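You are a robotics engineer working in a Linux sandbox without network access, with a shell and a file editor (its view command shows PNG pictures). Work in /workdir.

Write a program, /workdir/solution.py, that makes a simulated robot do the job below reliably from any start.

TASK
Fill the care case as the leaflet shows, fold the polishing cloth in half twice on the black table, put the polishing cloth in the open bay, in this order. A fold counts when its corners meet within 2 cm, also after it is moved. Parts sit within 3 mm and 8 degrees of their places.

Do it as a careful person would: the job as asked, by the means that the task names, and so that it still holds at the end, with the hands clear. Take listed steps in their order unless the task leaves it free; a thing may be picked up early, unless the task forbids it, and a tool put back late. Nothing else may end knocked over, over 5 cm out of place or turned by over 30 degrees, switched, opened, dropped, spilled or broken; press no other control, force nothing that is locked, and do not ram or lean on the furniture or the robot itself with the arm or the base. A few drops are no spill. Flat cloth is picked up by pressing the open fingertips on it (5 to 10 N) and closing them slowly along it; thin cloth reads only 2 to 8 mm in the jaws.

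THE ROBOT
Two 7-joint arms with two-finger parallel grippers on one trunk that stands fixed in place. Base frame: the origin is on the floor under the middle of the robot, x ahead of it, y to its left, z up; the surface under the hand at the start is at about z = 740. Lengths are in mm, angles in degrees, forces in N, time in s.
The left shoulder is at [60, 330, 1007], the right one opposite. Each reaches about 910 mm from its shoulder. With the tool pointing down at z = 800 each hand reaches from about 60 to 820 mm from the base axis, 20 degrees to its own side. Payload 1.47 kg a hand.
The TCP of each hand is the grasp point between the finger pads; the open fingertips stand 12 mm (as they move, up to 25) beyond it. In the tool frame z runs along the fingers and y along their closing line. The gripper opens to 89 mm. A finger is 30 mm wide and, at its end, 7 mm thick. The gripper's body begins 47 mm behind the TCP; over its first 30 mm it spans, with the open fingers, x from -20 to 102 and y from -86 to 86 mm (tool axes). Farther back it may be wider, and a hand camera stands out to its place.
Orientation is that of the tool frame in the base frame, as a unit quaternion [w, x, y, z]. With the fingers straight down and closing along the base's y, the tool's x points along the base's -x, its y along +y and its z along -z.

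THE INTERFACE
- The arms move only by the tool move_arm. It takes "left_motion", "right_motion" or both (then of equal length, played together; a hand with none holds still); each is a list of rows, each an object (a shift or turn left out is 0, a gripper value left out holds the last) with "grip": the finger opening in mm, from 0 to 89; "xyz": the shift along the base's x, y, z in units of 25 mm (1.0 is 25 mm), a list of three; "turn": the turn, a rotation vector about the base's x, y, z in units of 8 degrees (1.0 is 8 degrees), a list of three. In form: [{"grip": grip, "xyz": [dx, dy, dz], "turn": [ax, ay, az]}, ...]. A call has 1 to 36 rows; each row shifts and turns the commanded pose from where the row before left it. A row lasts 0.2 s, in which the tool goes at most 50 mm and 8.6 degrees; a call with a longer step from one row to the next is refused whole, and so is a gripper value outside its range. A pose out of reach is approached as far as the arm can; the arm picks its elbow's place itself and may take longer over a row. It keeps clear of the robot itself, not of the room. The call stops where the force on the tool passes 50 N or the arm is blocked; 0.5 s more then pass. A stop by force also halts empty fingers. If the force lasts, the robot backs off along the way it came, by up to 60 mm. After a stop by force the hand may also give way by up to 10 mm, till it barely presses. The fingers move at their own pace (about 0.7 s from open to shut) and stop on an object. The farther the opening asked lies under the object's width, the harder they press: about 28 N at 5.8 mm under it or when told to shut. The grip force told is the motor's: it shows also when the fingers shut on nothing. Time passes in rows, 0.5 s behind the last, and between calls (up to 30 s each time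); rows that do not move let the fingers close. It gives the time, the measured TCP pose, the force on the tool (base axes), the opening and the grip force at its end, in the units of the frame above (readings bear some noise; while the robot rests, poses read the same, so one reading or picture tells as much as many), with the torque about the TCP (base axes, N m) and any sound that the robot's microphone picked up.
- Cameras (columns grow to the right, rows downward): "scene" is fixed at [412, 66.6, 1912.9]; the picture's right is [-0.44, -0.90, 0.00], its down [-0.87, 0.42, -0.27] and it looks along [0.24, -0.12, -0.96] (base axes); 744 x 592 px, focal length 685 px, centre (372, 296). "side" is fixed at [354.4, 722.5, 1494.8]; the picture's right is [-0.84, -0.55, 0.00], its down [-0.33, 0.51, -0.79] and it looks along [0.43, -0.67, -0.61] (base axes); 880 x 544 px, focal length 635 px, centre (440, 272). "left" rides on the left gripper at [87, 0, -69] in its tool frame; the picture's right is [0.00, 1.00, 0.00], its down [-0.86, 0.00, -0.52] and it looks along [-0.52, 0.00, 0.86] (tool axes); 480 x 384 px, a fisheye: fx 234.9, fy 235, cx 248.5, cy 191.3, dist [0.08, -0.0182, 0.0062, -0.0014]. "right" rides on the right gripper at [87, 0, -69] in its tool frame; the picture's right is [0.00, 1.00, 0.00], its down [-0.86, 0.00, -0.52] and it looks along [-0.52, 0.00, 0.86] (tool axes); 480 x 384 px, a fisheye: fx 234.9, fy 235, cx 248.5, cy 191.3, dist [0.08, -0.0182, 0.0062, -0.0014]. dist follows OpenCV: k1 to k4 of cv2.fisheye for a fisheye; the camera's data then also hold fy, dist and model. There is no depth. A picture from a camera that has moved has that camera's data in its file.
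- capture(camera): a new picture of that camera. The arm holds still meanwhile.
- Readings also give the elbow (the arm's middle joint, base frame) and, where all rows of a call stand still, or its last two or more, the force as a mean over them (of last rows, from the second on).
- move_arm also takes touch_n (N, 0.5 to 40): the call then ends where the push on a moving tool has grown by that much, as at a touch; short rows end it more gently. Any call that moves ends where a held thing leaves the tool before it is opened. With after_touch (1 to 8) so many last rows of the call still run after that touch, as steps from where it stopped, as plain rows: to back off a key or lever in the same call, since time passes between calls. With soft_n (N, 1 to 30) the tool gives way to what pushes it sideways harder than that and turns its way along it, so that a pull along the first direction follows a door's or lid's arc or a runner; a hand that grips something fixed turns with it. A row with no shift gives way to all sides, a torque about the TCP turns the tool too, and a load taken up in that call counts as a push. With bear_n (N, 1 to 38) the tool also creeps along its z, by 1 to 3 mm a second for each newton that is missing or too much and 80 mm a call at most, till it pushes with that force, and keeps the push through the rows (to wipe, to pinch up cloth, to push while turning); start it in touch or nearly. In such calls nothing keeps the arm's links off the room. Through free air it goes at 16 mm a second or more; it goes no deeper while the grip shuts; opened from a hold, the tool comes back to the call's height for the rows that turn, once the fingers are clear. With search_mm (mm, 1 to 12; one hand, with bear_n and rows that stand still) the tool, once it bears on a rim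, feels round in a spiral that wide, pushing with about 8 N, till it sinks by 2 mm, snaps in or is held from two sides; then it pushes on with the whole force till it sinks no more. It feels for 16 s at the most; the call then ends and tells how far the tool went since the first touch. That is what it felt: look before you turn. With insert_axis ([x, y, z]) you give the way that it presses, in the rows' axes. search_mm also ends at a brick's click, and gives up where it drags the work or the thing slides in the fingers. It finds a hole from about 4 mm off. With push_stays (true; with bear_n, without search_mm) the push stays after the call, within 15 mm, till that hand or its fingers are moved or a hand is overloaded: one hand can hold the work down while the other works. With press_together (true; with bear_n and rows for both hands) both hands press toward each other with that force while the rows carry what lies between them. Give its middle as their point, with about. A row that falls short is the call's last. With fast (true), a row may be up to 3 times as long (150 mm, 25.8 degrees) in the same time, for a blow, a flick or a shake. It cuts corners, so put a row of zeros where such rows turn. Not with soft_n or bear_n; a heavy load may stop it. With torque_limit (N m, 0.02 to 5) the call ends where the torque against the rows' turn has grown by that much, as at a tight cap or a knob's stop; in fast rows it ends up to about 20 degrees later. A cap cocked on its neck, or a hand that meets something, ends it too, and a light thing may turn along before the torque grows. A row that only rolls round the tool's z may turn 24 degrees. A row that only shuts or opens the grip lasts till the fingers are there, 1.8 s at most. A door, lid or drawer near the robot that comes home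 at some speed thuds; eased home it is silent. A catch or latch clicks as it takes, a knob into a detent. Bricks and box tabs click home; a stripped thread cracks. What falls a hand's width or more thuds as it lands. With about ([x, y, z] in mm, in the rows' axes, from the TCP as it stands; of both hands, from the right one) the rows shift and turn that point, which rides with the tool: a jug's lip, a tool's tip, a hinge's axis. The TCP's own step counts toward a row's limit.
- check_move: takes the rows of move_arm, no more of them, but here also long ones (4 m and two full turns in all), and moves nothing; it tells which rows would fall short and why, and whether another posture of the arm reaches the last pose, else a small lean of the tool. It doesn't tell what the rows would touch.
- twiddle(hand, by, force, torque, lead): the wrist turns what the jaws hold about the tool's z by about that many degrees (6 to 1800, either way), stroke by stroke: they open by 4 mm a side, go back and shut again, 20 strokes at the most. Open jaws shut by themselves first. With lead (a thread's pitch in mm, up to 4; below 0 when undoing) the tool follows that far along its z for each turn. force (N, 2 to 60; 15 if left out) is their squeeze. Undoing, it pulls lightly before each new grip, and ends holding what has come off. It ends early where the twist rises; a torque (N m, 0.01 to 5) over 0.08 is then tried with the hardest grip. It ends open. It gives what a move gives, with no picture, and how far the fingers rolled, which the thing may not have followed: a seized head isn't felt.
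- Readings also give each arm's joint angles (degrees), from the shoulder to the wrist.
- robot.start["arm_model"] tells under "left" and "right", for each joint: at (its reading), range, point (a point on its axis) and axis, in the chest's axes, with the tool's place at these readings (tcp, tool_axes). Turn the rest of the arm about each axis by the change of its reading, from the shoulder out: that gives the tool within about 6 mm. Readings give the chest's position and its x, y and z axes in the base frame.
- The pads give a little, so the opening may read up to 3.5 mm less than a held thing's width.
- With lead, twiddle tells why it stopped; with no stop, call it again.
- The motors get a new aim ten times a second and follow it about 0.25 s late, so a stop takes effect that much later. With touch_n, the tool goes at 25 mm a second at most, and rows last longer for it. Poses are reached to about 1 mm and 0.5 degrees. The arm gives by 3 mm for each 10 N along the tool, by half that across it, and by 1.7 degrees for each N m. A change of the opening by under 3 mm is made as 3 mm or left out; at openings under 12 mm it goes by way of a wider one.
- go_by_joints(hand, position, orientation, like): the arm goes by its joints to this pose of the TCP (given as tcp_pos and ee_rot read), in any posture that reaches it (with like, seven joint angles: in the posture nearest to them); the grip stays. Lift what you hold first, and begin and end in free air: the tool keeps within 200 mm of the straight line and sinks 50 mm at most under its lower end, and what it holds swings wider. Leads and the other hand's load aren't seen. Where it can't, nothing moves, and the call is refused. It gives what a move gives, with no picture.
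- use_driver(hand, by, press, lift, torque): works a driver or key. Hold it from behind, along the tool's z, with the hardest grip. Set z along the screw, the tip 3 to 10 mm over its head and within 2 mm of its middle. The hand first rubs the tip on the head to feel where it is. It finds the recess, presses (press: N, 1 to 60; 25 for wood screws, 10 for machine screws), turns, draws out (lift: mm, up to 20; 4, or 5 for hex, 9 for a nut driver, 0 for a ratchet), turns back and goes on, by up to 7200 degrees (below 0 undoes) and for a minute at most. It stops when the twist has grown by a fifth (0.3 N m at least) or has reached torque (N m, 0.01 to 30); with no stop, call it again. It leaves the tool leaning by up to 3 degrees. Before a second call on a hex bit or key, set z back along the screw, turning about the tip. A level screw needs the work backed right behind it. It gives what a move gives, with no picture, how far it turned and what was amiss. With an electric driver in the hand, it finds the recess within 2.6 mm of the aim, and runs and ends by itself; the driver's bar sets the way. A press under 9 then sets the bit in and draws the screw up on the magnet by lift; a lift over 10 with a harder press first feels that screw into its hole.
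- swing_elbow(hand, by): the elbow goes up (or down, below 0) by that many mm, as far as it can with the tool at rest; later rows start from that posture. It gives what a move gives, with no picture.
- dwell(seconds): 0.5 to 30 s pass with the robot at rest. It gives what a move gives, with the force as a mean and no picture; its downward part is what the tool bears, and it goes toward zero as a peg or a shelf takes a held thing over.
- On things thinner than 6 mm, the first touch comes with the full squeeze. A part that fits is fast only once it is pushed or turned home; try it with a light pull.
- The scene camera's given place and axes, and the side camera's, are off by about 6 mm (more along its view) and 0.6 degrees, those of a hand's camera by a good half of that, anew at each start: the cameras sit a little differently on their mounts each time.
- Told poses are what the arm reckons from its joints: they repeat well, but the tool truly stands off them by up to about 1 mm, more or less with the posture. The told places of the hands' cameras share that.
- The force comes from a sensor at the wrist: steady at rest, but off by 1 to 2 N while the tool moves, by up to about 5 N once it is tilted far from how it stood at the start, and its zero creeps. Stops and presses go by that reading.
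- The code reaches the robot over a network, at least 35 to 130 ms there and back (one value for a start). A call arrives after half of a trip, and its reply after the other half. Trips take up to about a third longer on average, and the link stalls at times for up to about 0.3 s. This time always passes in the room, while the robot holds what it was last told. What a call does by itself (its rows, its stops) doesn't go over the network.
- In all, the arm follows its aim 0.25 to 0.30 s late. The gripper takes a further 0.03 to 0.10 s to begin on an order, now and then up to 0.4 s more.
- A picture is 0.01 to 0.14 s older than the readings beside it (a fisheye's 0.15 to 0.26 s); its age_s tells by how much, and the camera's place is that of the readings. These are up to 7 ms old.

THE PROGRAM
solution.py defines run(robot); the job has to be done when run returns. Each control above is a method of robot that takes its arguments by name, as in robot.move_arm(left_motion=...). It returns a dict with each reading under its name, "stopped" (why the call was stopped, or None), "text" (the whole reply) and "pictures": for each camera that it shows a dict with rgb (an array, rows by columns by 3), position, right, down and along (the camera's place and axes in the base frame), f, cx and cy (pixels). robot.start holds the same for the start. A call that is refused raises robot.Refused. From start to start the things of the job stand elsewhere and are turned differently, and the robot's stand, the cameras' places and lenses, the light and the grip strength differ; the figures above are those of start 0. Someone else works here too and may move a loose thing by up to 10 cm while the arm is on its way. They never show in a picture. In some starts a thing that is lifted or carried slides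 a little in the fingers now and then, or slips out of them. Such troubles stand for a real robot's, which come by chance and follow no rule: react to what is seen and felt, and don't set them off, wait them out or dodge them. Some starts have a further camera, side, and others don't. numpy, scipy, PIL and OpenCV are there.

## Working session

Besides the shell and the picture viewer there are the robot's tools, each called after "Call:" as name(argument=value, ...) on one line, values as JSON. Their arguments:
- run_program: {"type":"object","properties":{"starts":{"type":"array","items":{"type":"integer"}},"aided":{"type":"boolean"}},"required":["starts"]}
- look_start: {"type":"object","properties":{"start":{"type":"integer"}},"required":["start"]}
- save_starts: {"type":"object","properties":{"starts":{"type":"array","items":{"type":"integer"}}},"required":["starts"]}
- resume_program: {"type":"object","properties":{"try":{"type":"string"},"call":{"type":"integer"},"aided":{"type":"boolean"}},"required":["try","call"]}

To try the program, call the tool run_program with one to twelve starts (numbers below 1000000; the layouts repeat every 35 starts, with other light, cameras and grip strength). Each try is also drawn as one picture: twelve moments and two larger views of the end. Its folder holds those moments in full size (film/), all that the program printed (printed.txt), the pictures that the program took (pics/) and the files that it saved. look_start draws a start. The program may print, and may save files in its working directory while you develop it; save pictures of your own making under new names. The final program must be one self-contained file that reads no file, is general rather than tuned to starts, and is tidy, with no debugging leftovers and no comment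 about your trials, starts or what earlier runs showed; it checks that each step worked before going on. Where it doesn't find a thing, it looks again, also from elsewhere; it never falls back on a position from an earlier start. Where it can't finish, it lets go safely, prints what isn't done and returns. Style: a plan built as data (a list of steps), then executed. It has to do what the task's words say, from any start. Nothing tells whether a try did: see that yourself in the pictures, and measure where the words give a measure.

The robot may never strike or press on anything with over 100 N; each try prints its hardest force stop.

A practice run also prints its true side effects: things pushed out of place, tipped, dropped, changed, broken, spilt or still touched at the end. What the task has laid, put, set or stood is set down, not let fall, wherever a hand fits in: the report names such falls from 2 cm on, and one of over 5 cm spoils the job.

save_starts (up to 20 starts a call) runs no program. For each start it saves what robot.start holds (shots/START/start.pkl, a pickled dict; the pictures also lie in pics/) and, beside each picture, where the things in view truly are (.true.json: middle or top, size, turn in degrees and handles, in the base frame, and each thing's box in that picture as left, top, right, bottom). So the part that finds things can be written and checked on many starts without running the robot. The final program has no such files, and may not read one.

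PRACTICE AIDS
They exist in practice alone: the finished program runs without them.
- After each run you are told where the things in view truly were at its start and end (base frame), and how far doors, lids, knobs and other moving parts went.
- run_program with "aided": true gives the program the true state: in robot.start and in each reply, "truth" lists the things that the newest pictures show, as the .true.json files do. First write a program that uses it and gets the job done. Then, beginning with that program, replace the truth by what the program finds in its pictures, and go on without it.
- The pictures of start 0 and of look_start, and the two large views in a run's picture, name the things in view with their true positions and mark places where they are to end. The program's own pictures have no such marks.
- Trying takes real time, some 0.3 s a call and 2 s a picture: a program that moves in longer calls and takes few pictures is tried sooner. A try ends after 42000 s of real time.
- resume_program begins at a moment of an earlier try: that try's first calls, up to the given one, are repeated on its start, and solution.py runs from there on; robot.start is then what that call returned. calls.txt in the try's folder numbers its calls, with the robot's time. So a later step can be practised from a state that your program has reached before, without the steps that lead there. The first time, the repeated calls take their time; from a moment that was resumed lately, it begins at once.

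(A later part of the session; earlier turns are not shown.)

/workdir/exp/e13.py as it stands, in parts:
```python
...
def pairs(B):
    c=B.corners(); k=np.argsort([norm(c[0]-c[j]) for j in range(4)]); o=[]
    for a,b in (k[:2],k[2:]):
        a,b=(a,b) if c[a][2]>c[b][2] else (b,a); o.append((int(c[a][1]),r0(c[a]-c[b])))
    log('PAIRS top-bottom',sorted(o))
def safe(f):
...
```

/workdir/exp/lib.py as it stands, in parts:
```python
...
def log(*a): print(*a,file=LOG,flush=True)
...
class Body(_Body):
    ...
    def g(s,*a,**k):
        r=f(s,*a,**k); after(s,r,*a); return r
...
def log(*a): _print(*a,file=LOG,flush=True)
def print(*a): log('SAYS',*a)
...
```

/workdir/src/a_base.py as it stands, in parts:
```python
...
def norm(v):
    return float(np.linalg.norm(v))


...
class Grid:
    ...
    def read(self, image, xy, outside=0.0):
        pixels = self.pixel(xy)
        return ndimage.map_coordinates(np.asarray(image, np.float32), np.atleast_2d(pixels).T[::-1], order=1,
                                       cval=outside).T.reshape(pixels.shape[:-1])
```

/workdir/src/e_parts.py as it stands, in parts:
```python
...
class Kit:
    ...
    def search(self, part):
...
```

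```bash
cd /workdir; for s in 145 150 147 152 158 143; do echo == $s; awk '/^OVERHANGS/{f=1} f{print} /^DID fold the cloth again/{exit}' runs/024_start$s/log.txt | grep -v "^LEAN\|^CLAMP" | sed -E 's/ y-?[0-9]+ l/ l/g; s/J\[[^]]*\]//g; s/F\[[^]]*\]//g; s/\.0//g; s/, /,/g' | cut -c1-230 | tail -n +2; done
```

```text
== 145
OVERHANGS [[-23,80],[277,84],[282,-73],[-20,-79]] true [[-15,79,2],[273,81,2],[277,79,1],[-8,79,0]] near 290.1
  [713.2 r2776] clamp l [315,61.6,888.7] l12  g89  r [314.2,-60,886.6] l12  g89   [[275,79,742],[563,81,742],[567,79,741],[282,79,740]] 0.53
  [715 r2781] clamp l [290.1,62,784.4] l32  g89  r [289.4,-60.2,781.1] l32  g89   [[275,79,742],[563,81,742],[567,79,741],[282,79,740]] 0.53
  [718.2 r2799] work l [298.2,62.1,777.7] l32  g57  r [297.3,-60.5,774.9] l32  g57   [[277,77,759],[563,81,742],[567,79,741],[283,77,751]] 0.52
  [720.6 r2828] work l [273.1,61.9,769.2] l32  g3.2  r [273.4,-61,767.5] l32  g2.9   [[276,76,765],[560,78,742],[564,75,741],[280,77,756]] 0.52
  [722 r2853] quarter l [272.1,61.7,772.6] l20  g3.2  r [270.8,-60.5,768.8] l20  g2.9   [[274,76,768],[547,70,742],[551,67,741],[276,77,758]] 0.48
  [726.2 r2921] quarter l [406.4,61.4,902.8] l3  g2.6  r [405.8,-60.4,900.1] l3  g2.9   [[407,76,897],[547,70,742],[551,67,741],[406,77,888]] 0.27
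  pic 57 right far_end
FAR [[552.2,74.3],[543.9,-83.6]] [[407,76,897],[547,70,742],[551,67,741],[406,77,888]] [408,-60,878]
  [729.8 r2984] quarter l [523.8,55.8,777.1] l20  g2.9  r [510.2,-65.8,774.7] l20  g2.9   [[523,70,771],[547,68,742],[551,66,741],[520,71,763]] 0.26
  [731 r3000] unclamp l [523.7,56.3,777.2] l20  g25.6  r [509.7,-65.4,774.4] l20  g25.6   [[534,69,767],[547,68,742],[551,66,741],[527,71,757]] 0.26
  [732.3 r3012] unclamp l [548.4,56.6,826.5] l20  g25.6  r [533.5,-65.1,823.6] l20  g25.6   [[544,69,745],[547,68,742],[551,66,741],[529,72,749]] 0.26
  [733.7 r3015] rise l [548.1,57.1,889.3] l20  g25.6  r [533.6,-64.9,886.6] l20  g25.6   [[544,69,745],[547,68,742],[551,66,741],[529,72,749]] 0.26
DID fold the cloth again t734 r3015
== 150
OVERHANGS [[-22,81],[276,80],[280,-76],[-15,-78]] true [[-16,80,3],[275,81,5],[277,78,4],[-11,80,0]] near 440
  [774.9 r2995] clamp l [464.3,95.4,887.5] l12  g88.8  r [465.2,-25,889.8] l12  g88.8   [[424,115,743],[715,116,745],[717,113,744],[429,115,740]] 0.51
  [778.3 r3004] clamp l [440.3,96,782.4] l32  g88.8  r [440.9,-24.7,784.7] l31  g88.8   [[424,115,743],[715,116,745],[717,113,744],[429,115,740]] 0.51
  [780.7 r3019] work l [447.2,96.8,776] l32  g56.8  r [448.3,-24.6,778.3] l32  g57.2   [[427,113,758],[715,116,745],[717,113,744],[431,113,753]] 0.5
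  [783.1 r3050] work l [423.6,95.6,767.9] l32  g3.5  r [423.9,-25.1,769.9] l32  g2.8   [[426,112,766],[709,113,745],[712,110,744],[428,112,759]] 0.51
  [785.7 r3096] quarter l [336.2,96.2,769.3] l20  g2.8  r [337,-24.3,771.7] l20  g2.8   [[338,113,766],[615,112,745],[613,111,743],[340,112,760]] 0.48
  [789.1 r3143] quarter l [468.5,96,898.1] l3  g2.8  r [469.9,-24.7,900.3] l3  g2.8   [[469,112,894],[615,112,745],[613,111,743],[469,112,889]] 0.29
  pic 59 right far_end
FAR [[615.4,113.4],[616.8,-45]] [[469,112,894],[615,112,745],[613,111,743],[469,112,889]] [470,-24,875]
  [792.9 r3188] quarter l [589.6,94,775.1] l16  g2.8  r [594.9,-26.4,778.2] l16  g2.8   [[589,110,771],[612,113,745],[610,112,743],[586,109,767]] 0.27
  [794.1 r3199] unclamp l [589.8,94.5,775.5] l16  g25.5  r [595,-26.5,778.4] l16  g25.5   [[600,110,770],[612,114,745],[610,113,743],[584,115,761]] 0.27
  [795.5 r3210] unclamp l [613.8,95.1,824] l16  g25.5  r [618.1,-26.9,825.5] l16  g25.5   [[615,111,746],[612,114,745],[610,113,743],[599,115,748]] 0.27
  [796.8 r3213] rise l [613.7,93.9,887.3] l16  g25.5  r [617.8,-27.5,889.3] l15  g25.5   [[615,111,746],[612,114,745],[610,113,743],[599,115,748]] 0.27
DID fold the cloth again t797 r3213
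== 147
OVERHANGS [[-17,81],[282,75],[277,-79],[-17,-76]] true [[-14,81,1],[273,68,16],[283,72,5],[-9,81,-2]] near 389.7
  [991.5 r5223] clamp l [414,61.7,889.1] l12  g88.9  r [415.1,-57.9,885.7] l12  g88.9   [[376,81,741],[663,68,756],[673,72,745],[381,81,738]] 0.51
  [995 r5232] clamp l [389.2,62.6,783.5] l32  g88.9  r [390.5,-58,780.3] l32  g88.9   [[376,81,741],[663,68,756],[673,72,745],[381,81,738]] 0.51
  [997.4 r5248] work l [396.8,62.3,777.2] l32  g56.7  r [398.4,-58.7,774.3] l32  g57   [[376,80,759],[663,68,756],[673,72,745],[382,80,755]] 0.51
  [999.9 r5285] work l [372.5,62.2,769.1] l32  g3.1  r [375.1,-57.6,767] l32  g2.8   [[375,80,766],[655,70,756],[665,74,745],[378,79,758]] 0.49
  [1002.1 r5331] quarter l [306.7,62.7,771] l20  g2.8  r [307.4,-58,767.9] l20  g2.8   [[309,80,767],[582,69,756],[584,76,746],[310,80,759]] 0.48
  [1005.5 r5395] quarter l [438.5,62.6,899.3] l3  g2.8  r [439.8,-58.6,896.5] l3  g2.8   [[439,80,894],[582,69,756],[584,76,746],[439,80,887]] 0.29
  pic 60 right far_end
FAR [[584.9,80.5],[587.3,-79.6]] [[439,80,894],[582,69,756],[584,76,746],[439,80,887]] [440,-58,875]
  [1009 r5465] quarter l [558.2,60.2,776.3] l20  g2.8  r [568.1,-60.3,773.6] l20  g2.8   [[556,78,771],[576,74,754],[579,79,743],[553,77,766]] 0.26
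  [1010 r5480] unclamp l [558.2,60.3,776.3] l20  g25.5  r [567.6,-60.3,773.7] l20  g25.5   [[567,78,769],[578,77,750],[579,79,741],[562,79,761]] 0.26
  [1011.4 r5491] unclamp l [582.4,61.1,825.1] l20  g25.5  r [591.6,-60.5,821.8] l20  g25.5   [[578,79,755],[577,76,752],[579,79,742],[566,80,753]] 0.26
  [1012.9 r5494] rise l [582.5,60.6,888.2] l20  g25.5  r [591.6,-60.5,887.8] l20  g25.5   [[578,79,755],[577,76,752],[579,79,742],[566,80,753]] 0.26
DID fold the cloth again t1013 r5494
== 152
OVERHANGS [[-19,78],[278,79],[277,-76],[-17,-81]] true [[-18,77,3],[276,78,3],[276,74,1],[-15,76,0]] near 341.3
  [732.1 r3439] clamp l [365.9,57.2,889.1] l12  g88.9  r [366.1,-62.5,886.8] l12  g88.9   [[323,77,743],[617,78,743],[617,74,741],[326,76,740]] 0.5
  [733.9 r3442] clamp l [341.5,57.5,783.9] l32  g88.9  r [341.5,-62.3,782] l32  g88.9   [[323,77,743],[617,78,743],[617,74,741],[326,76,740]] 0.5
  [736.4 r3453] work l [348.7,57.2,777.5] l32  g56.2  r [348.5,-62.2,775.8] l32  g56.6   [[327,75,761],[617,78,743],[617,74,741],[329,74,757]] 0.5
  [738.8 r3474] work l [325.3,56.7,770.3] l32  g2.7  r [325.5,-62,768.4] l32  g2.7   [[327,74,769],[608,81,743],[609,77,741],[328,73,764]] 0.5
  [740.3 r3491] quarter l [310.3,57.3,771] l20  g2.7  r [311,-62.7,768.8] l20  g2.7   [[311,74,769],[587,78,742],[586,75,741],[312,73,765]] 0.48
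  [743.6 r3535] quarter l [442.8,57.2,899.8] l3  g2.7  r [443.4,-62.2,897.7] l3  g2.7   [[443,74,898],[587,78,742],[586,75,741],[442,73,894]] 0.27
  pic 52 right far_end
FAR [[589.8,80.1],[590.6,-81.3]] [[443,74,898],[587,78,742],[586,75,741],[442,73,894]] [444,-62,875]
  [747.1 r3582] quarter l [566,57.9,778.2] l20  g2.7  r [570.1,-61,776.5] l20  g2.7   [[565,75,776],[584,79,742],[584,76,741],[563,74,773]] 0.26
  [748.3 r3593] unclamp l [566,58.1,777.5] l20  g25.5  r [570.1,-61.4,776.1] l20  g25.5   [[576,75,772],[584,79,742],[584,76,741],[573,74,770]] 0.26
  [749.7 r3602] unclamp l [590.1,57.9,825.2] l20  g25.5  r [593.8,-61.2,824] l20  g25.5   [[589,77,743],[585,79,742],[584,76,741],[583,77,747]] 0.26
  [751.1 r3605] rise l [589.9,58.3,888.4] l20  g25.5  r [593.5,-61.3,887.1] l20  g25.5   [[589,77,743],[585,79,742],[584,76,741],[583,77,747]] 0.26
DID fold the cloth again t751 r3605
== 158
OVERHANGS [[-25,73],[292,80],[300,-66],[-20,-72]] true [[-18,74,-3],[-18,73,3],[291,80,3],[291,81,2]] near 341.3
  [636.1 r2579] clamp l [365.7,60.5,888.9] l12  g88.8  r [365.1,-59.7,887.1] l12  g88.8   [[323,74,737],[323,73,743],[632,80,743],[632,81,742]] 0.5
  [638.1 r2583] clamp l [341.2,61.1,783.2] l32  g88.8  r [340.1,-60.5,781.4] l32  g88.8   [[323,74,737],[323,73,743],[632,80,743],[632,81,742]] 0.5
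  [640.5 r2597] work l [348.6,60.9,777.1] l32  g57.2  r [348.3,-60,775.8] l32  g56.8   [[328,72,758],[329,71,763],[632,80,743],[632,81,742]] 0.5
  [643 r2628] work l [325.6,59.7,770] l32  g2.9  r [324.3,-59.8,767.6] l32  g2.9   [[328,71,765],[326,69,769],[628,77,743],[629,79,742]] 0.5
  [644.7 r2656] quarter l [290.9,60.4,771] l20  g2.9  r [290.8,-60,769] l20  g2.3   [[292,71,766],[292,69,769],[587,76,743],[588,79,742]] 0.49
  [648.1 r2708] quarter l [434.2,60.6,910.6] l3  g2.9  r [434.2,-59.9,908.8] l3  g2.3   [[434,71,906],[435,69,909],[587,76,743],[588,79,742]] 0.27
  pic 50 right far_end
FAR [[591,76],[589.9,-70]] [[434,71,906],[435,69,909],[587,76,743],[588,79,742]] [436,-59,886]
  [652 r2778] quarter l [567.2,63.4,776.8] l20  g2.9  r [562.7,-57.5,775.6] l20  g2.9   [[565,74,773],[567,72,774],[585,76,744],[586,78,742]] 0.26
  [653.3 r2796] unclamp l [567,63.3,776.8] l20  g25.6  r [562.5,-57.3,774.5] l20  g25.6   [[576,74,771],[577,71,771],[586,76,743],[587,78,741]] 0.26
  [654.8 r2808] unclamp l [590.5,63.3,824.9] l20  g25.6  r [586.6,-57.1,823.4] l20  g25.6   [[587,75,747],[591,73,744],[586,76,743],[587,78,741]] 0.27
  [656.2 r2811] rise l [591,62.7,888.3] l20  g25.6  r [586.8,-57.1,886.5] l20  g25.6   [[587,75,747],[591,73,744],[586,76,743],[587,78,741]] 0.27
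DID fold the cloth again t656 r2811
== 143
OVERHANGS [[-24,81],[274,82],[279,-74],[-21,-76]] true [[-21,83,1],[270,87,3],[273,84,1],[-13,81,0]] near 292.7
  [809.6 r3224] clamp r [318.7,122.5,887.7] l12  g88.8   [[272,158,741],[563,162,743],[566,159,741],[280,156,740]] 0.5
  [811.4 r3227] clamp r [293.8,121.8,781.8] l32  g88.8   [[272,158,741],[563,162,743],[566,159,741],[280,156,740]] 0.5
  [813.9 r3238] work r [302,121.8,776] l32  g56.5   [[277,154,768],[563,162,743],[566,159,741],[282,153,759]] 0.5
  [816.3 r3257] work r [277,122.2,768.1] l32  g2.7   [[276,154,773],[557,165,743],[561,162,741],[273,151,758]] 0.5
  [817.7 r3271] quarter r [273.4,122.1,769.8] l20  g2.7   [[272,154,774],[545,169,743],[549,166,741],[267,151,761]] 0.49
  [821.1 r3312] quarter r [407.1,121.6,899.4] l3  g2.7   [[412,153,903],[546,169,743],[549,166,741],[398,151,893]] 0.3
  pic 59 right far_end
FAR [[550.4,165.9],[556.2,10.7]] [[412,153,903],[546,169,743],[549,166,741],[398,151,893]] [407,123,876]
  [824.7 r3350] quarter r [522.9,132.3,777.4] l10  g2.7   [[533,161,778],[552,172,744],[555,169,741],[510,160,774]] 0.25
  [825.9 r3361] unclamp r [523.1,132.2,776.9] l10  g25.6   [[543,163,785],[553,172,744],[556,169,741],[533,157,779]] 0.25
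  [827.3 r3372] unclamp r [547,132.2,825] l10  g25.6   [[569,170,741],[552,172,742],[556,169,741],[553,162,751]] 0.26
  [828.7 r3383] rise r [545.9,131.2,887.6] l8  g25.6   [[568,173,741],[553,172,742],[556,169,741],[551,175,747]] 0.27
DID fold the cloth again t829 r3383
```

```bash
cd /workdir; cat tools/v8.py tools/v6.py; ls runs/024_start145/pics | tail -12
```

```text
from common import *
import sys
S=src(); ims=[]
n=int(sys.argv[1])
for s in sys.argv[2:]:
    O=obs(f'{n:03d}_start{s}'); o=O[-1]
    im=o['pic']['rgb']; im=((im/255.)**.8*255).astype(np.uint8)
    ims.append(label(zoom(im[:330,60:420],1.4),f'{s}'))
save('a.png',tile(ims,4))
from common import *
import sys
S=src()
n=int(sys.argv[1]); ims=[]
for s in sys.argv[2:]:
    s,*k=s.split(':')
    O=[o for o in obs(f'{n:03d}_start{s}') if o['tag'] in('survey','take_second') and o['cam']=='right']
    a,b=(map(int,k[0].split('-')) if k else (0,12))
    ims+=[top(S,o,235,1.5,743) for o in O[a:b]]
save('a.png',tile(ims,6))
405_right.json
405_right.png
416_right.json
416_right.png
424_right.json
424_right.png
433_right.json
433_right.png
435_right.json
435_right.png
455_right.json
455_right.png
```

```bash
cd /workdir; for d in runs/023_start* runs/024_start*; do grep -v '^  ' $d/log.txt | awk -v d=${d##*/} '/^SEEN/{p=l; l=$0} /^DID fold the cloth t/{f=1; b=l} /^PAIRS/&&f{f=0; print d, b, "|", $0}' | sed -E 's/ t[0-9]+ r[0-9]+//; s/PAIRS top-bottom//; s/, /,/g'; done
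```

```text
023_start1 SEEN [312,289,312,292] 0.99 true [295,315,292,315,438,423] open 0.99 top 748.0 |  [(-50,[1,11,2]),(242,[3,6,1])]
023_start13 SEEN [314,293,314,292] 1.01 true [297,316,295,317,434,433] open 1.0 top 745.0 |  [(-81,[3,3,1]),(216,[1,4,2])]
023_start17 SEEN [307,293,316,291] 0.99 true [294,307,297,315,434,424] open 1.0 top 751.0 |  [(27,[2,3,6]),(323,[2,2,5])]
023_start18 SEEN [306,290,313,295] 0.99 true [293,308,294,318,435,423] open 0.99 top 749.0 |  [(18,[3,9,0]),(313,[1,6,4])]
023_start21 SEEN [312,294,315,292] 1.0 true [296,317,295,315,436,429] open 1.0 top 745.0 |  [(-127,[2,5,2]),(169,[3,6,3])]
023_start27 SEEN [314,291,313,295] 1.0 true [297,316,294,316,434,431] open 1.0 top 747.0 |  [(-5,[3,5,1]),(289,[1,2,2])]
023_start27 SEEN [313,292,310,291] 1.0 true [294,316,295,312,432,429] open 1.0 top 746.0 |  [(-6,[4,2,2]),(289,[1,2,1])]
023_start3 SEEN [314,293,314,288] 1.0 true [296,317,290,316,438,425] open 1.0 top 745.0 |  [(77,[3,7,3]),(374,[1,12,2])]
023_start49 SEEN [315,291,310,296] 1.0 true [298,318,294,315,438,429] open 1.0 top 746.0 |  [(-125,[0,6,3]),(171,[0,5,1])]
023_start54 SEEN [311,284,305,290] 0.98 true [288,297,292,314,427,414] open 0.98 top 752.0 |  [(-122,[-3,13,11]),(165,[1,4,2])]
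023_start57 SEEN [314,292,308,296] 1.01 true [297,317,296,311,432,431] open 1.0 top 746.0 |  [(-87,[2,3,2]),(209,[1,2,2])]
023_start9 SEEN [313,292,313,290] 1.0 true [291,313,295,315,433,425] open 1.0 top 751.0 |  [(29,[3,4,5]),(323,[0,3,2])]
024_start140 SEEN [288,314,291,311] D -1 0.99 true [289,313,295,313,429,427] open 0.99 top 751.0 |  [(-127,[-1,-2,5]),(186,[2,-4,10])]
024_start143 SEEN [312,294,314,289] D -5 1.0 true [297,317,293,315,435,429] open 1.0 top 746.0 |  [(74,[3,2,3]),(372,[3,8,2])]
024_start145 SEEN [314,294,313,289] D -4 1.0 true [296,316,291,317,434,430] open 1.0 top 745.0 |  [(-29,[2,4,1]),(267,[0,8,1])]
024_start147 SEEN [312,289,311,293] D -3 0.98 true [289,309,294,314,432,420] open 0.98 top 754.0 |  [(-104,[-5,9,10]),(182,[1,-5,0])]
024_start149 SEEN [288,316,290,313] D -1 0.99 true [290,316,291,315,432,425] open 0.99 top 754.0 |  [(21,[-5,6,17]),(335,[0,2,4])]
024_start150 SEEN [313,293,314,291] D -4 1.0 true [297,317,294,317,435,431] open 1.0 top 745.0 |  [(32,[3,1,1]),(329,[0,5,2])]
024_start152 SEEN [311,291,312,291] D -2 0.99 true [294,316,295,315,432,431] open 0.99 top 745.0 |  [(-127,[4,0,1]),(170,[1,3,2])]
024_start157 SEEN [293,316,291,314] D 2 1.01 true [293,315,295,317,433,431] open 1.0 top 746.0 |  [(15,[1,0,6]),(332,[0,-1,3])]
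024_start158 SEEN [289,310,293,315] D 1 1.0 true [291,312,293,317,429,429] open 0.99 top 747.0 |  [(4,[-1,1,2]),(320,[0,0,3])]
024_start167 SEEN [315,292,313,293] D -3 1.0 true [296,317,296,316,436,431] open 1.0 top 746.0 |  [(-4,[0,4,4]),(292,[2,3,2])]
024_start169 SEEN [314,290,312,295] D -5 1.01 true [295,315,296,316,434,430] open 1.0 top 747.0 |  [(-131,[-4,-8,0]),(170,[2,4,1])]
```

```bash
cd /workdir; for s in 164 147 149 157 140 152; do echo == $s; grep -v '^  ' runs/024_start$s/log.txt | sed -n '/^MIDDLE/,/^DID fold/p' | grep -v "^SMOOTHED" | sed -E 's/ true.*top/ top/; s/, /,/g; s/ t[0-9]+//; s/\.0//g' | tr '\n' ' ' | sed -E 's/(r[0-9]{3,4}) /\1\n/g' | cut -c1-200; done
```

```text
== 164
MIDDLE [472,84] lane 0 bay [545,-387] 5 CHOSE ['l:c3/41 c0- l0','r:c2/53 c0- l0','left'] HANG 156 [2.4,2.4] SEEN [172,137,274,174] D -10 0.31 top 786 r1785
CHOSE ['l:c1/8 c0- l0','r:c3/46 c0.6- l0','left'] SAYS spread the cloth: a corner left the fingers SAYS letting go: stopped in row 4 (right hand): the held thing left the tool; the commanded pose is n
CHOSE ['l:c2/60 c0+ l0','r:c2/39 c0.6+ l0','left'] HANG 115 [3.5,2.8] SEEN [183,170,207,217] D 37 0.47 top 791 r2903
CHOSE ['l:c0/60 c0- l0','r:c1/20 c0- l0'] HANG 162 [2.4,10.8] SEEN [263,281,271,218] D 58 0.75 top 772 r3281
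PULL [[-146,132],[-119,-97]] SEEN [278,282,278,222] D 56 0.81 top 761 r3362
PULL [[151,137],[175,-147]] SEEN [310,295,300,221] D 62 0.9 top 758 r3437
PULL [[-150,126],[-115,-104]] SEEN [312,289,302,226] D 54 0.9 top 756 r3506
PULL [[148,133],[179,-147]] SEEN [312,294,306,223] D 58 0.91 top 756 r3590
PULL [[-152,118],[-115,-115]] SEEN [312,290,303,228] D 53 0.9 top 755 r3661
PULL [[148,130],[182,-149]] SEEN [313,295,306,225] D 56 0.91 top 755 r3741
CHOSE ['l:c3/41 c0+ l0','r:c2/42 c0+ l0'] HANG 264 [2.4,2.4] SEEN [275,284,260,287] D 18 0.87 top 767 r4060
PULL [[141,148],[171,-146]] SEEN [276,292,257,290] D 10 0.88 top 757 r4146
PULL [[-141,152],[-135,-142]] SEEN [276,281,294,291] D 25 0.89 top 763 r4233
PULL [[141,135],[143,-156]] SEEN [276,288,284,289] D 25 0.89 top 761 r4311
PULL [[-144,162],[-143,-134]] SEEN [279,283,301,291] D 34 0.91 top 765 r4394
PULL [[157,125],[156,-149]] SEEN [279,290,299,288] D 35 0.92 top 758 r4475
PULL [[-141,170],[-141,-108]] SEEN [281,295,300,294] D 36 0.95 top 756 r4561
CHOSE ['l:c0/42 c0+ l0','r:c3/27 c0+ l15','right'] HANG 268 [2.4,2.8] SEEN [248,290,253,297] D -21 0.84 top 765 r4914
PULL [[193,127],[172,-166]] SEEN [289,295,289,300] D -28 0.98 top 753 r4996
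PULL [[-88,133],[-113,-162]] SEEN [288,295,294,304] D -23 0.99 top 753 r5090
PULL [[197,128],[167,-167]] SEEN [288,295,292,304] D -27 0.98 top 753 r5174
PULL [[-86,139],[-116,-155]] SEEN [289,295,295,307] D -23 0.99 top 754 r5266
CHOSE ['l:c0/43 c0+ l0','r:c3/33 c0+ l0'] HANG 267 [2.4,4.5] SEEN [239,290,260,303] D -14 0.85 top 765 r5676
PULL [[186,142],[168,-150]] SEEN [261,296,288,303] D -15 0.94 top 759 r5748
PULL [[-91,174],[-119,-119]] SEEN [286,295,295,310] D -19 0.99 top 756 r5813
PULL [[195,162],[161,-133]] SEEN [290,297,293,305] D -23 0.99 top 753 r5870
PULL [[-86,182],[-121,-113]] SEEN [289,299,296,307] D -19 1 top 753 r5930
CHOSE ['l:c0/42 c0+ l0','r:c3/31 c0+ l0'] HANG 266 [2.4,2.4] SEEN [256,311,255,305] D -14 0.89 top 764 r6206
PULL [[190,135],[172,-159]] SEEN [285,314,280,303] D -21 0.99 top 753 r6285
PULL [[-91,122],[-94,-173]] SEEN [286,310,282,309] D -20 1 top 754 r6353
PULL [[195,131],[185,-165]] SEEN [286,315,278,306] D -20 0.99 top 753 r6415
PULL [[-83,126],[-98,-169]] SEEN [286,313,281,309] D -20 1 top 752 r6490
CHOSE ['l:c3/40 c0+ l0','r:c2/43 c0+ l0','left'] HANG 251 [2.1,2.4] SEEN [271,292,274,279] D 14 0.88 top 762 r6921
TIME 
== 147
MIDDLE [576,37] lane 0 bay [695,-316] -173 CHOSE ['l:c3/41 c0- l0','r:c2/51 c0- l0','left'] HANG 137 [4.5,2.1] SEEN [63,281,30,258] D -1 0.19 top 783 r1914
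CHOSE ['l:c0/13 c0- l0','r:c2/20 c0- l0'] HANG 303 [2.4,2.8] SEEN [17,394,7,390] D -8 0.37 top 781 r2263
CHOSE ['l:c3/32 c0+ l0','r:c3/110 c0.5+ l0','left'] HANG 117 [3.1,5.9] SEEN [248,126,277,34] D 66 0.31 top 790 r2941
CHOSE ['l:c0/42 c0+ l0','r:c3/20 c0+ l12','left'] HANG 234 [2.4,4.5] SEEN [16,277,211,360] D -70 0.37 top 784 r3437
CHOSE ['l:c0/42 c0+ l0','r:c3/22 c0+ l0'] HANG 259 [2.8,7.3] SEEN [18,293,187,372] D -74 0.35 top 772 r3779
FETCH SEEN [42,362,47,320] D -5 0.32 top 788 r4008
CHOSE ['l:c0/41 c0+ l0','r:c1/32 c0+ l0'] HANG 214 [2.4,2.4] SEEN [277,246,215,276] D -27 0.71 top 773 r4358
PULL [[141,124],[161,-125]] SEEN [308,278,258,273] D -6 0.85 top 764 r4442
PULL [[-153,74],[-108,-197]] SEEN [299,278,288,284] D -23 0.9 top 756 r4525
PULL [[142,122],[179,-151]] SEEN [313,292,305,286] D -8 0.97 top 755 r4624
PULL [[-151,71],[-114,-204]] SEEN [309,287,309,292] D -12 0.97 top 754 r4719
PULL [[-150,68],[166,-157]] SEEN [312,289,311,293] D -3 0.98 top 754 r4802
DID fold the cloth r5013
== 149
MIDDLE [627,175] lane 30 bay [678,-290] 1 CHOSE ['l:c0/34 c0+ l0','r:c1/58 c0+ l0'] HANG 183 [5.5,3.2] SEEN [54,213,75,239] D -2 0.22 top 786 r1730
CHOSE ['l:c1/23 c0- l0','r:c3/80 c0- l18'] HANG 183 [3.2,4.1] SEEN [139,215,124,235] D -73 0.27 top 792 r2176
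CHOSE ['l:c0/41 c0+ l0','r:c3/45 c0+ l0'] HANG 311 [6.7,3.2] SEEN [185,344,132,160] D -50 0.42 top 778 r2506
CHOSE ['l:c1/37 c0- l0','r:c2/28 c0- l12'] HANG 210 [2.9,5.5] SEEN [328,24,342,64] D -24 0.43 top 782 r2883
CHOSE ['l:c0/41 c0- l0','r:c1/40 c0.5- l15','left'] HANG 198 [2.3,3.2] SEEN [215,182,259,261] D 114 0.55 top 776 r3404
CHOSE ['l:c2/24 c0+ l18','r:c1/41 c0+ l0','left'] HANG 248 [2,2.9] SEEN [227,276,187,310] D -6 0.67 top 768 r3951
CHOSE ['l:c3/41 c0- l0','r:c0/42 c0- l0'] HANG 279 [2.3,2.3] SEEN [254,311,222,301] D 13 0.81 top 763 r4255
PULL [[-159,145],[-153,-148]] SEEN [281,313,236,313] D 18 0.9 top 766 r4330
PULL [[119,119],[112,-176]] SEEN [288,316,290,313] D -1 0.99 top 754 r4414
DID fold the cloth r4628
== 157
MIDDLE [572,174] lane 29 bay [586,-198] -159 CHOSE ['l:c0/40 c0+ l0','r:c2/40 c0+ l0'] HANG 311 [3.1,2.3] SEEN [193,338,228,102] D 40 0.41 top 777 r1847
CHOSE ['l:c1/41 c0- l0','r:c2/31 c0- l12'] HANG 263 [2.3,2.7] SEEN [202,325,54,281] D -5 0.36 top 776 r2131
CHOSE ['l:c0/35 c0- l0','r:c1/48 c0.6- l12','left'] SAYS spread the cloth: a corner left the fingers SEEN [228,145,126,98] D -39 0.28 top 791 r2476
CHOSE ['l:c0/68 c0- l0','r:c1/103 c0- l0','left'] HANG 196 [2,3.5] SEEN [229,212,141,222] D -19 0.47 top 769 r3200
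CHOSE ['l:c3/41 c0+ l0','r:c1/35 c0+ l0','left'] HANG 237 [2.3,2] SEEN [229,258,179,289] D -48 0.65 top 776 r3544
CHOSE ['l:c2/42 c0- l0','r:c1/42 c0- l0'] HANG 286 [2.3,2.3] SEEN [246,312,249,298] D 1 0.81 top 773 r3822
PULL [[-147,148],[-143,-145]] SEEN [275,314,273,315] D 2 0.94 top 757 r3908
PULL [[132,153],[140,-142]] SEEN [293,316,291,314] D 2 11 top 746 r3987
DID fold the cloth r4141
== 140
MIDDLE [626,34] lane 0 bay [781,-338] 159 CHOSE ['l:c1/23 c0- l0','r:c2/81 c0- l15','left'] HANG 167 [4.4,2.4] SEEN [45,247,31,263] D 6 0.18 top 783 r1665
CHOSE ['l:c3/28 c0- l0','r:c2/36 c0- l0'] HANG 177 [5.3,2.4] SEEN [29,273,37,275] D 0 0.24 top 777 r2052
CHOSE ['l:c1/12 c0- l0','r:c3/42 c0.5- l0','left'] SAYS spread the cloth: the fingers closed without the cloth SEEN [26,287,52,285] D 16 0.25 top 780 r2397
FETCH SEEN [49,273,50,267] D 5 0.23 top 798 r2712
CHOSE ['l:c3/41 c0- l0','r:c2/42 c0- l0'] HANG 252 [5.5,3.3] SEEN [110,336,42,289] D -63 0.37 top 776 r3122
CHOSE ['l:c1/36 c0+ l0','r:c2/43 c0+ l0'] HANG 280 [2.4,2.9] SEEN [256,310,243,306] D 3 0.85 top 763 r3419
PULL [[189,149],[189,-145]] SEEN [289,314,251,307] D -18 0.93 top 757 r3492
PULL [[-97,154],[-125,-141]] SEEN [285,310,293,312] D 1 0.98 top 751 r3575
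PULL [[183,134],[159,-161]] SEEN [288,314,291,311] D -1 0.99 top 751 r3642
DID fold the cloth r3796
== 152
MIDDLE [517,20] lane 0 bay [636,-381] 173 CHOSE ['l:c1/38 c0- l0','r:c2/19 c0- l0','left'] SAYS spread the cloth: the fingers closed without the cloth SEEN [50,181,110,204] D 7 0.18 top 798 r1406
CHOSE ['l:c0/19 c0+ l0','r:c2/48 c0+ l0','left'] HANG 212 [6.1,4.2] SEEN [208,257,27,246] D 9 0.33 top 790 r2011
CHOSE ['l:c1/23 c0- l0','r:c2/19 c0- l0'] HANG 249 [2.3,3] SEEN [273,293,219,267] D 8 0.74 top 778 r2439
PULL [[-147,144],[-144,-133]] SEEN [289,291,231,284] D 7 0.8 top 762 r2540
PULL [[129,120],[107,-175]] SEEN [300,293,265,285] D 21 0.88 top 761 r2635
PULL [[-159,142],[-150,-153]] SEEN [309,289,284,297] D 5 0.93 top 756 r2752
PULL [[135,109],[135,-167]] SEEN [311,293,310,282] D 2 0.98 top 747 r2851
PULL [[150,109],[146,-168]] SEEN [310,295,309,285] D 5 0.98 top 745 r2957
PULL [[-150,111],[-149,-166]] SEEN [311,291,312,291] D -2 0.99 top 745 r3050
DID fold the cloth r3277
```

```bash
cd /workdir/tools; python v6.py 24 164:10-34; grep -v '^  ' ../runs/024_start164/log.txt | grep SEEN | sed -E 's/, /,/g' | cut -c1-120 | tail -24
```

```text
SEEN [313,295,306,225] D 56 0.91 true [213,288,296,315,433,344] open 0.91 top 755.0 t780 r3741
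SEEN [275,284,260,287] D 18 0.87 true [275,263,287,248,406,352] open 0.86 top 767.0 t825 r4060
SEEN [276,292,257,290] D 10 0.88 true [277,259,292,250,402,359] open 0.88 top 757.0 t845 r4146
SEEN [276,281,294,291] D 25 0.89 true [280,296,283,249,420,360] open 0.9 top 763.0 t867 r4233
SEEN [276,288,284,289] D 25 0.89 true [276,287,288,248,418,356] open 0.9 top 761.0 t887 r4311
SEEN [279,283,301,291] D 34 0.91 true [280,302,284,250,426,358] open 0.92 top 765.0 t909 r4394
SEEN [279,290,299,288] D 35 0.92 true [279,301,292,250,431,358] open 0.92 top 758.0 t929 r4475
SEEN [281,295,300,294] D 36 0.95 true [281,302,288,262,434,364] open 0.94 top 756.0 t949 r4561
SEEN [248,290,253,297] D -21 0.84 true [235,300,248,279,400,352] open 0.85 top 765.0 t1001 r4914
SEEN [289,295,289,300] D -28 0.98 true [276,301,286,285,433,377] open 0.99 top 753.0 t1022 r4996
SEEN [288,295,294,304] D -23 0.99 true [282,308,290,284,434,388] open 0.99 top 753.0 t1043 r5090
SEEN [288,295,292,304] D -27 0.98 true [282,306,289,284,434,385] open 0.99 top 753.0 t1063 r5174
SEEN [289,295,295,307] D -23 0.99 true [284,310,290,284,435,389] open 0.99 top 754.0 t1083 r5266
SEEN [239,290,260,303] D -14 0.85 true [232,307,256,280,399,362] open 0.85 top 765.0 t1127 r5676
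SEEN [261,296,288,303] D -15 0.94 true [254,306,286,285,418,381] open 0.94 top 759.0 t1148 r5748
SEEN [286,295,295,310] D -19 0.99 true [284,309,290,297,433,401] open 0.99 top 756.0 t1169 r5813
SEEN [290,297,293,305] D -23 0.99 true [284,307,277,301,433,392] open 0.99 top 753.0 t1189 r5870
SEEN [289,299,296,307] D -19 1.0 true [285,309,282,299,434,396] open 1.0 top 753.0 t1208 r5930
SEEN [256,311,255,305] D -14 0.89 true [249,306,258,298,411,378] open 0.89 top 764.0 t1253 r6206
SEEN [285,314,280,303] D -21 0.99 true [279,306,284,301,432,395] open 0.99 top 753.0 t1274 r6285
SEEN [286,310,282,309] D -20 1.0 true [283,309,290,302,434,403] open 0.98 top 754.0 t1295 r6353
SEEN [286,315,278,306] D -20 0.99 true [281,307,284,304,434,399] open 0.99 top 753.0 t1315 r6415
SEEN [286,313,281,309] D -20 1.0 true [283,310,289,305,436,404] open 0.99 top 752.0 t1336 r6490
SEEN [271,292,274,279] D 14 0.88 true [280,270,291,277,406,385] open 0.88 top 762.0 t1393 r6921
```

View /workdir/view/a.png

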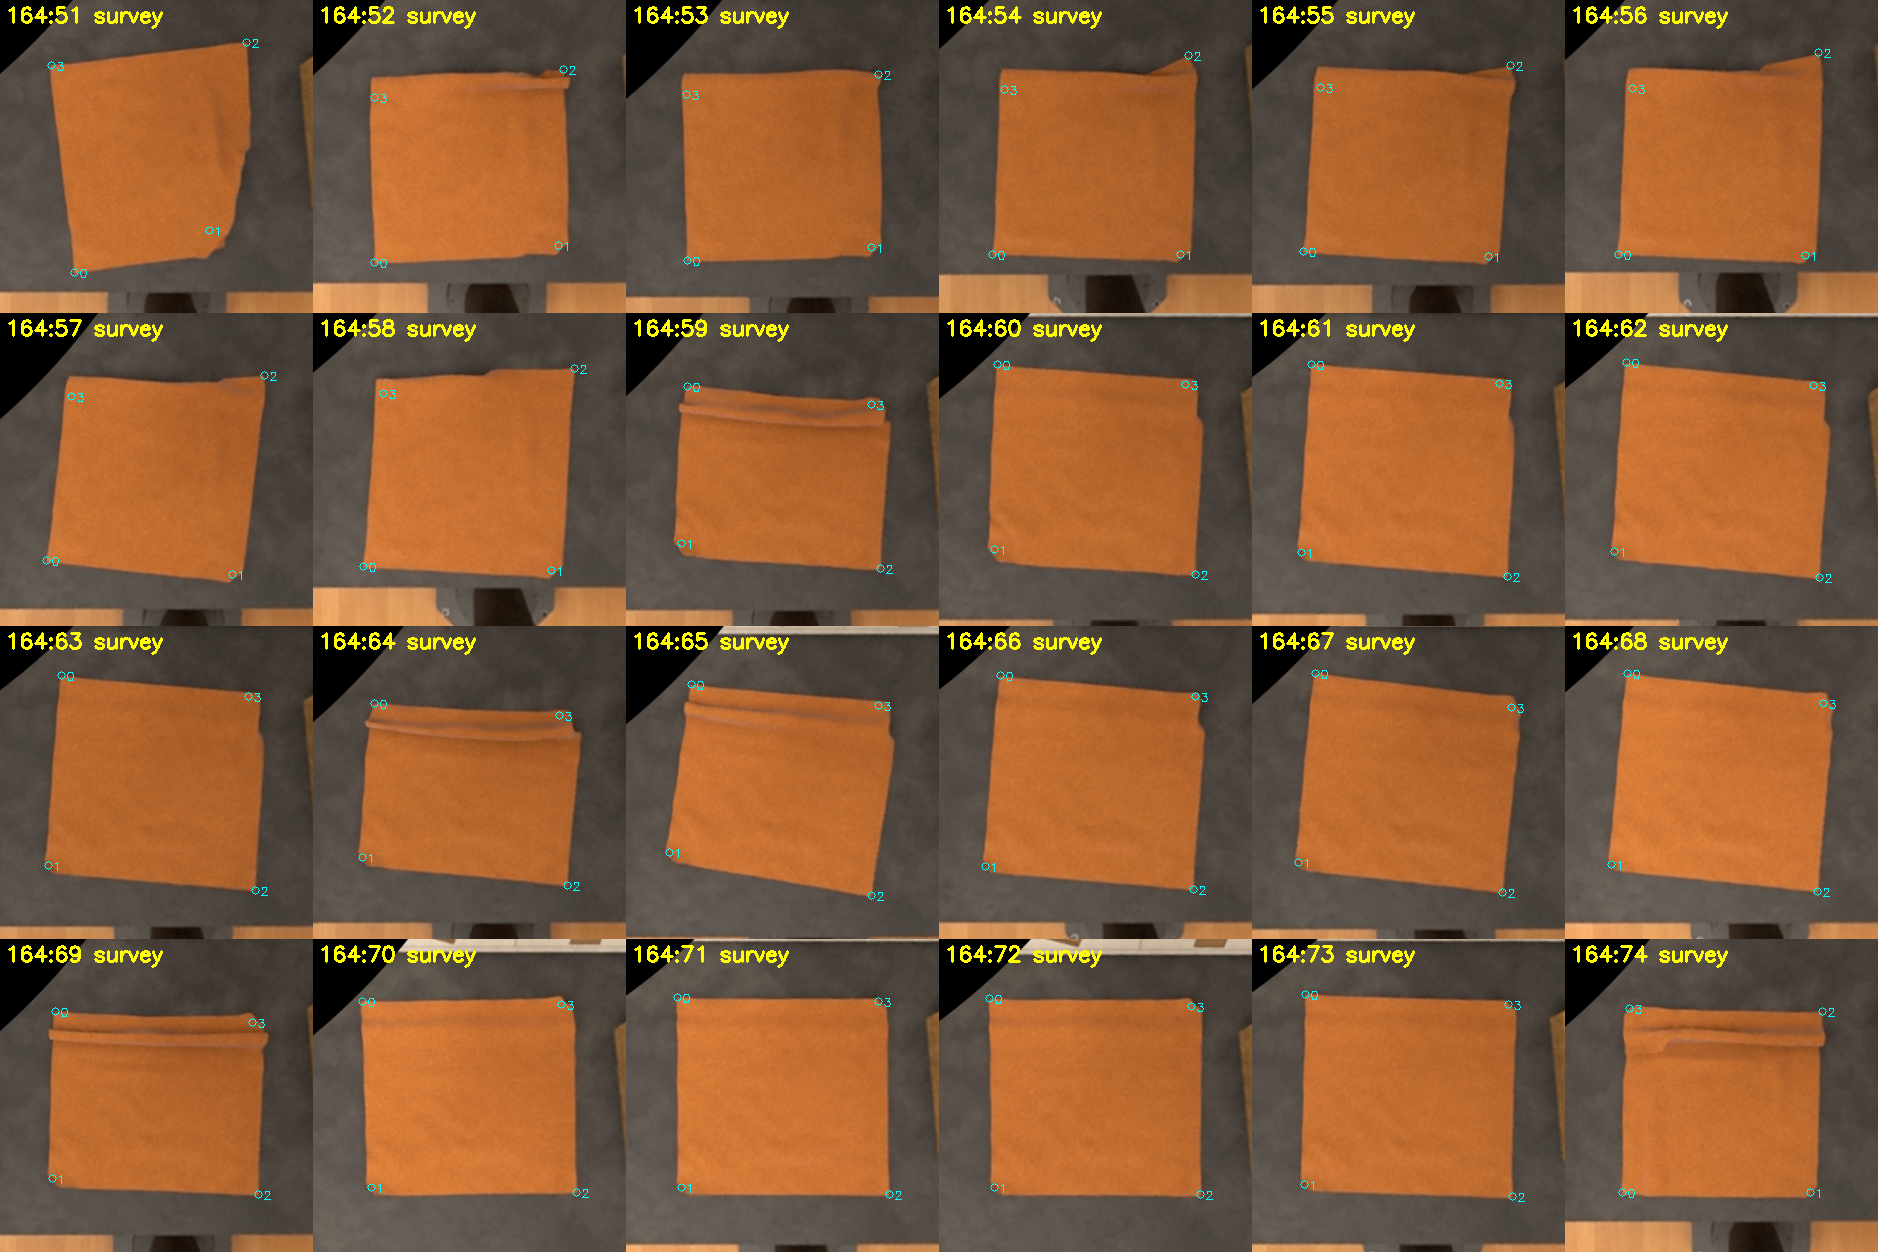

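```bash
cd /workdir; python - <<'EOF'
import re,numpy as np,ast
def rows(s):
    for l in open(f'runs/024_start{s}/log.txt'):
        m=re.match(r'  \[([\d.]+) r\d+\] (\w+).*(\[\[.*\]\]) ([\d.]+)$',l.strip('\n'))
        if m: yield float(m[1]),m[2],np.array(ast.literal_eval(m[3])),l
for s,t0,t1 in ((164,1085,1170),(149,770,860),(147,850,950)):
    print('==',s); last=None
    for t,w,c,l in rows(s):
        if t0<t<t1 and (last is None or np.abs(c-last).max()>2):
            print(t,w,re.sub(r'\s+','',str(c.astype(int).tolist())),'d',np.round(np.linalg.norm(c[:2]-c[2:],axis=1)).astype(int)); last=c
EOF
```

```text
== 164
1088.0 approach [[669,214,741],[386,229,753],[347,-78,744],[637,-68,742]] d [435 389]
1098.3 pinch [[657,215,741],[407,227,753],[367,-80,743],[618,-66,740]] d [414 361]
1099.7 pinch [[654,214,741],[407,227,753],[367,-80,743],[615,-69,746]] d [411 362]
1102.6 hang [[398,220,1034],[369,219,833],[374,-85,820],[392,-40,1044]] d [373 335]
1104.2 hang [[392,232,1033],[371,221,831],[378,-80,820],[390,-56,1043]] d [378 349]
1108.1 lay [[567,231,757],[342,223,753],[328,-83,743],[565,-54,767]] d [395 356]
1109.5 lay [[546,230,741],[342,223,753],[325,-82,744],[535,-53,741]] d [382 337]
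1110.9 set_down [[546,230,746],[342,223,753],[325,-82,744],[535,-52,741]] d [382 336]
1115.0 set_down [[620,231,741],[391,242,753],[348,-62,744],[603,-56,740]] d [400 366]
1116.4 rise [[622,228,741],[391,242,753],[348,-62,744],[604,-51,741]] d [399 362]
1137.1 smooth [[668,234,740],[420,257,753],[354,-42,743],[641,-54,740]] d [418 382]
1138.5 rise [[672,229,741],[420,257,753],[354,-42,743],[640,-54,741]] d [418 381]
1158.5 smooth [[663,247,741],[376,271,750],[343,-45,741],[632,-48,741]] d [433 409]
1159.9 rise [[663,247,741],[380,264,753],[342,-43,744],[632,-48,741]] d [433 401]
== 149
770.9 set_down [[486,17,741],[711,3,756],[741,313,741],[483,323,741]] d [391 393]
772.3 rise [[491,16,741],[709,2,756],[739,313,741],[480,320,741]] d [387 392]
792.0 smooth [[466,9,741],[699,-4,756],[736,306,741],[453,330,741]] d [401 415]
793.5 rise [[465,10,741],[699,-4,755],[736,306,741],[452,326,741]] d [401 412]
808.6 approach [[465,10,741],[702,-6,747],[741,303,741],[452,326,741]] d [403 416]
809.6 trim [[465,10,741],[703,-7,744],[741,303,741],[452,326,741]] d [403 417]
812.8 smooth [[457,1,741],[753,-12,741],[764,306,741],[472,316,742]] d [433 432]
814.2 rise [[457,1,741],[746,-10,754],[764,305,741],[473,316,742]] d [432 425]
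840.2 pinch [[476,0,741],[731,-7,756],[751,307,741],[493,317,741]] d [412 402]
841.6 pinch [[476,0,741],[729,-8,754],[747,307,741],[492,316,741]] d [409 402]
844.0 halve [[597,-5,760],[621,-2,768],[623,313,761],[618,310,762]] d [319 312]
846.9 follow [[772,16,764],[793,20,775],[782,335,768],[771,332,764]] d [319 313]
850.1 follow [[689,15,741],[683,21,760],[689,335,745],[689,333,741]] d [320 313]
== 147
850.4 rise [[710,156,741],[731,-119,753],[465,-172,741],[410,108,741]] d [409 393]
859.4 approach [[710,156,741],[734,-120,751],[465,-172,741],[410,108,741]] d [409 396]
861.4 trim [[710,157,741],[731,-119,753],[465,-172,741],[410,108,741]] d [410 393]
864.2 smooth [[732,171,741],[771,-125,747],[465,-171,741],[424,110,749]] d [434 419]
865.6 rise [[733,167,741],[765,-122,754],[465,-171,741],[424,110,749]] d [431 412]
881.1 approach [[733,167,741],[765,-122,754],[464,-172,741],[424,112,743]] d [433 414]
884.7 smooth [[724,156,741],[752,-129,754],[447,-181,741],[417,119,741]] d [436 417]
886.1 rise [[724,156,741],[751,-129,754],[448,-178,741],[417,115,747]] d [433 414]
901.0 approach [[724,156,741],[753,-129,752],[448,-178,741],[417,116,742]] d [433 416]
904.4 smooth [[725,156,741],[761,-132,748],[449,-176,741],[413,119,741]] d [432 429]
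905.9 rise [[725,156,741],[754,-131,754],[449,-176,741],[414,116,747]] d [432 420]
932.5 pinch [[709,158,741],[739,-133,754],[471,-176,741],[433,117,749]] d [410 395]
933.9 pinch [[705,159,741],[738,-132,754],[470,-176,741],[430,115,748]] d [409 395]
936.1 halve [[567,140,762],[622,-143,768],[610,-155,767],[553,129,762]] d [298 281]
938.9 follow [[729,187,769],[744,-101,775],[737,-112,769],[708,178,764]] d [299 282]
942.4 follow [[648,187,741],[642,-104,757],[646,-113,746],[648,182,742]] d [300 286]
```

```bash
cd /workdir; cat > tools/t_q.py <<'EOF'
import re,numpy as np,ast,glob,sys
for d in sorted(sum((glob.glob(f'/workdir/runs/{int(r):03d}_start*') for r in sys.argv[1:]),[])):
    L=open(d+'/log.txt').read().split('\n')
    for i,l in enumerate(L):
        if not l.startswith('FAR'): continue
        far=np.array(ast.literal_eval(re.match(r'FAR (\[\[.*?\]\])',l)[1]))
        ov=[x for x in L[:i] if x.startswith('OVERHANGS')][-1]; ov=np.array(ast.literal_eval(re.match(r'OVERHANGS (\[\[.*?\]\])',ov)[1]))
        def parse(x):
            H={m[0]:(np.array(ast.literal_eval(m[1])),float(m[2]),float(m[3])) for m in re.findall(r' ([lr]) (\[[^]]*\]) y-?\d+ l(\d+) F\[[^]]*\] g([\d.]+)',x)}
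            return H,np.array(ast.literal_eval(re.search(r'(\[\[.*\]\])',x)[1]))
        try:
            (H0,c0),(H1,c1),(H2,c2)=parse(L[i-2]),parse(L[i+1]),parse(L[i+4])
        except Exception as e: print(d,'?'); continue
        held=np.argsort(-c0[:,2])[:2]; rest=np.argsort(-c0[:,2])[2:]; rest=rest[np.argsort(c0[rest,2])]
        side=np.sign(c0[held,1].mean()-np.mean([h[0][1] for h in H0.values()])) if len(H0)>1 else np.sign(c0[held,1].mean()-H0['r'][0][1])
        h='l' if side>0 and 'l' in H0 else 'r'; k=0 if side>0 else 1
        inner=[j for j in held if abs(j-rest[1]) in(1,3)][0]; outer=[j for j in held if j!=inner][0]
        tz=H0[h][0][2]-24.3; tip=H1[h][0][0]-24.3*np.sin(np.radians(H1[h][1]))
        print(d[-12:],len(H0),'side',int(side),'ov',-ov[[0,3][k],0],'L',ov[[1,2][k],0]-ov[[0,3][k],0],'flap in/out',np.round(c0[[inner,outer],2]-tz),'lean',H1[h][1],'fin-tip',np.round(c2[[inner,outer],0]-tip),'far b/t - seen',np.round(c2[rest,0]-far[k,0]),'tip-seen',round(tip-far[k,0]),'dy',np.round(c2[[inner,outer,rest[1]],1]-c2[rest[0],1]),'z',c2[[rest[0],rest[1],inner,outer],2]-740,'max',round(max(np.linalg.norm(a-b) for a in c2 for b in c2)))
EOF
python tools/t_q.py 23 24
```

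```text
/023_start13 1 side 1 ov 17 L 295 flap in/out [23. 11.] lean 20.0 fin-tip [28. 14.] far b/t - seen [-0. -3.] tip-seen -34 dy [2 2 4] z [1 2 4 7] max 21
/023_start18 1 side 1 ov 16 L 292 flap in/out [24. 12.] lean 16.0 fin-tip [36. 20.] far b/t - seen [ 0. -8.] tip-seen -28 dy [ -8 -11   3] z [ 1  2  6 20] max 23
/023_start21 1 side 1 ov 13 L 291 flap in/out [19.  6.] lean 20.0 fin-tip [36. 16.] far b/t - seen [ 2. -3.] tip-seen -37 dy [-4 -2  2] z [1 2 5 6] max 24
/023_start49 2 side 1 ov 19 L 300 flap in/out [23. 16.] lean 20.0 fin-tip [57. 50.] far b/t - seen [18. 14.] tip-seen -47 dy [ 4  4 -1] z [1 3 3 9] max 17
/023_start57 2 side 1 ov 18 L 298 flap in/out [22. 18.] lean 20.0 fin-tip [31. 25.] far b/t - seen [-4. -6.] tip-seen -36 dy [-2 -2  1] z [1 2 4 7] max 9
024_start140 2 side 1 ov 21 L 317 flap in/out [22. 22.] lean 18.0 fin-tip [29. 28.] far b/t - seen [-4. -4.] tip-seen -30 dy [-4 -8 -2] z [ 1  3  2 10] max 12
024_start143 1 side 1 ov 24 L 298 flap in/out [28. 18.] lean 10.0 fin-tip [49. 32.] far b/t - seen [6. 3.] tip-seen -32 dy [4 6 3] z [1 2 1 7] max 18
024_start145 2 side 1 ov 23 L 300 flap in/out [18. 10.] lean 20.0 fin-tip [29. 14.] far b/t - seen [-1. -5.] tip-seen -37 dy [3 6 2] z [1 2 5 9] max 24
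024_start147 2 side 1 ov 17 L 299 flap in/out [19. 12.] lean 20.0 fin-tip [28. 16.] far b/t - seen [-6. -8.] tip-seen -35 dy [ 0  1 -3] z [ 2 12 15 13] max 17
024_start149 2 side 1 ov 24 L 316 flap in/out [27. 24.] lean 15.0 fin-tip [39. 31.] far b/t - seen [-1. -3.] tip-seen -32 dy [-3 -1 -2] z [ 1  6  9 11] max 12
024_start150 2 side 1 ov 22 L 298 flap in/out [20. 15.] lean 16.0 fin-tip [32. 16.] far b/t - seen [-5. -3.] tip-seen -32 dy [-2  2  1] z [3 5 6 8] max 17
024_start152 2 side 1 ov 19 L 297 flap in/out [22. 18.] lean 20.0 fin-tip [31. 25.] far b/t - seen [-6. -5.] tip-seen -32 dy [1 1 3] z [1 2 3 7] max 7
024_start157 2 side 1 ov 23 L 315 flap in/out [23. 21.] lean 20.0 fin-tip [34. 31.] far b/t - seen [-2. -4.] tip-seen -32 dy [3 4 1] z [1 3 4 6] max 6
024_start158 2 side 1 ov 25 L 317 flap in/out [23. 20.] lean 20.0 fin-tip [32. 28.] far b/t - seen [-4. -5.] tip-seen -32 dy [-5 -3 -2] z [1 3 4 7] max 7
024_start167 2 side 1 ov 23 L 295 flap in/out [25. 19.] lean 19.0 fin-tip [34. 26.] far b/t - seen [-3. -6.] tip-seen -31 dy [-7 -8 -2] z [1 3 4 7] max 10
```

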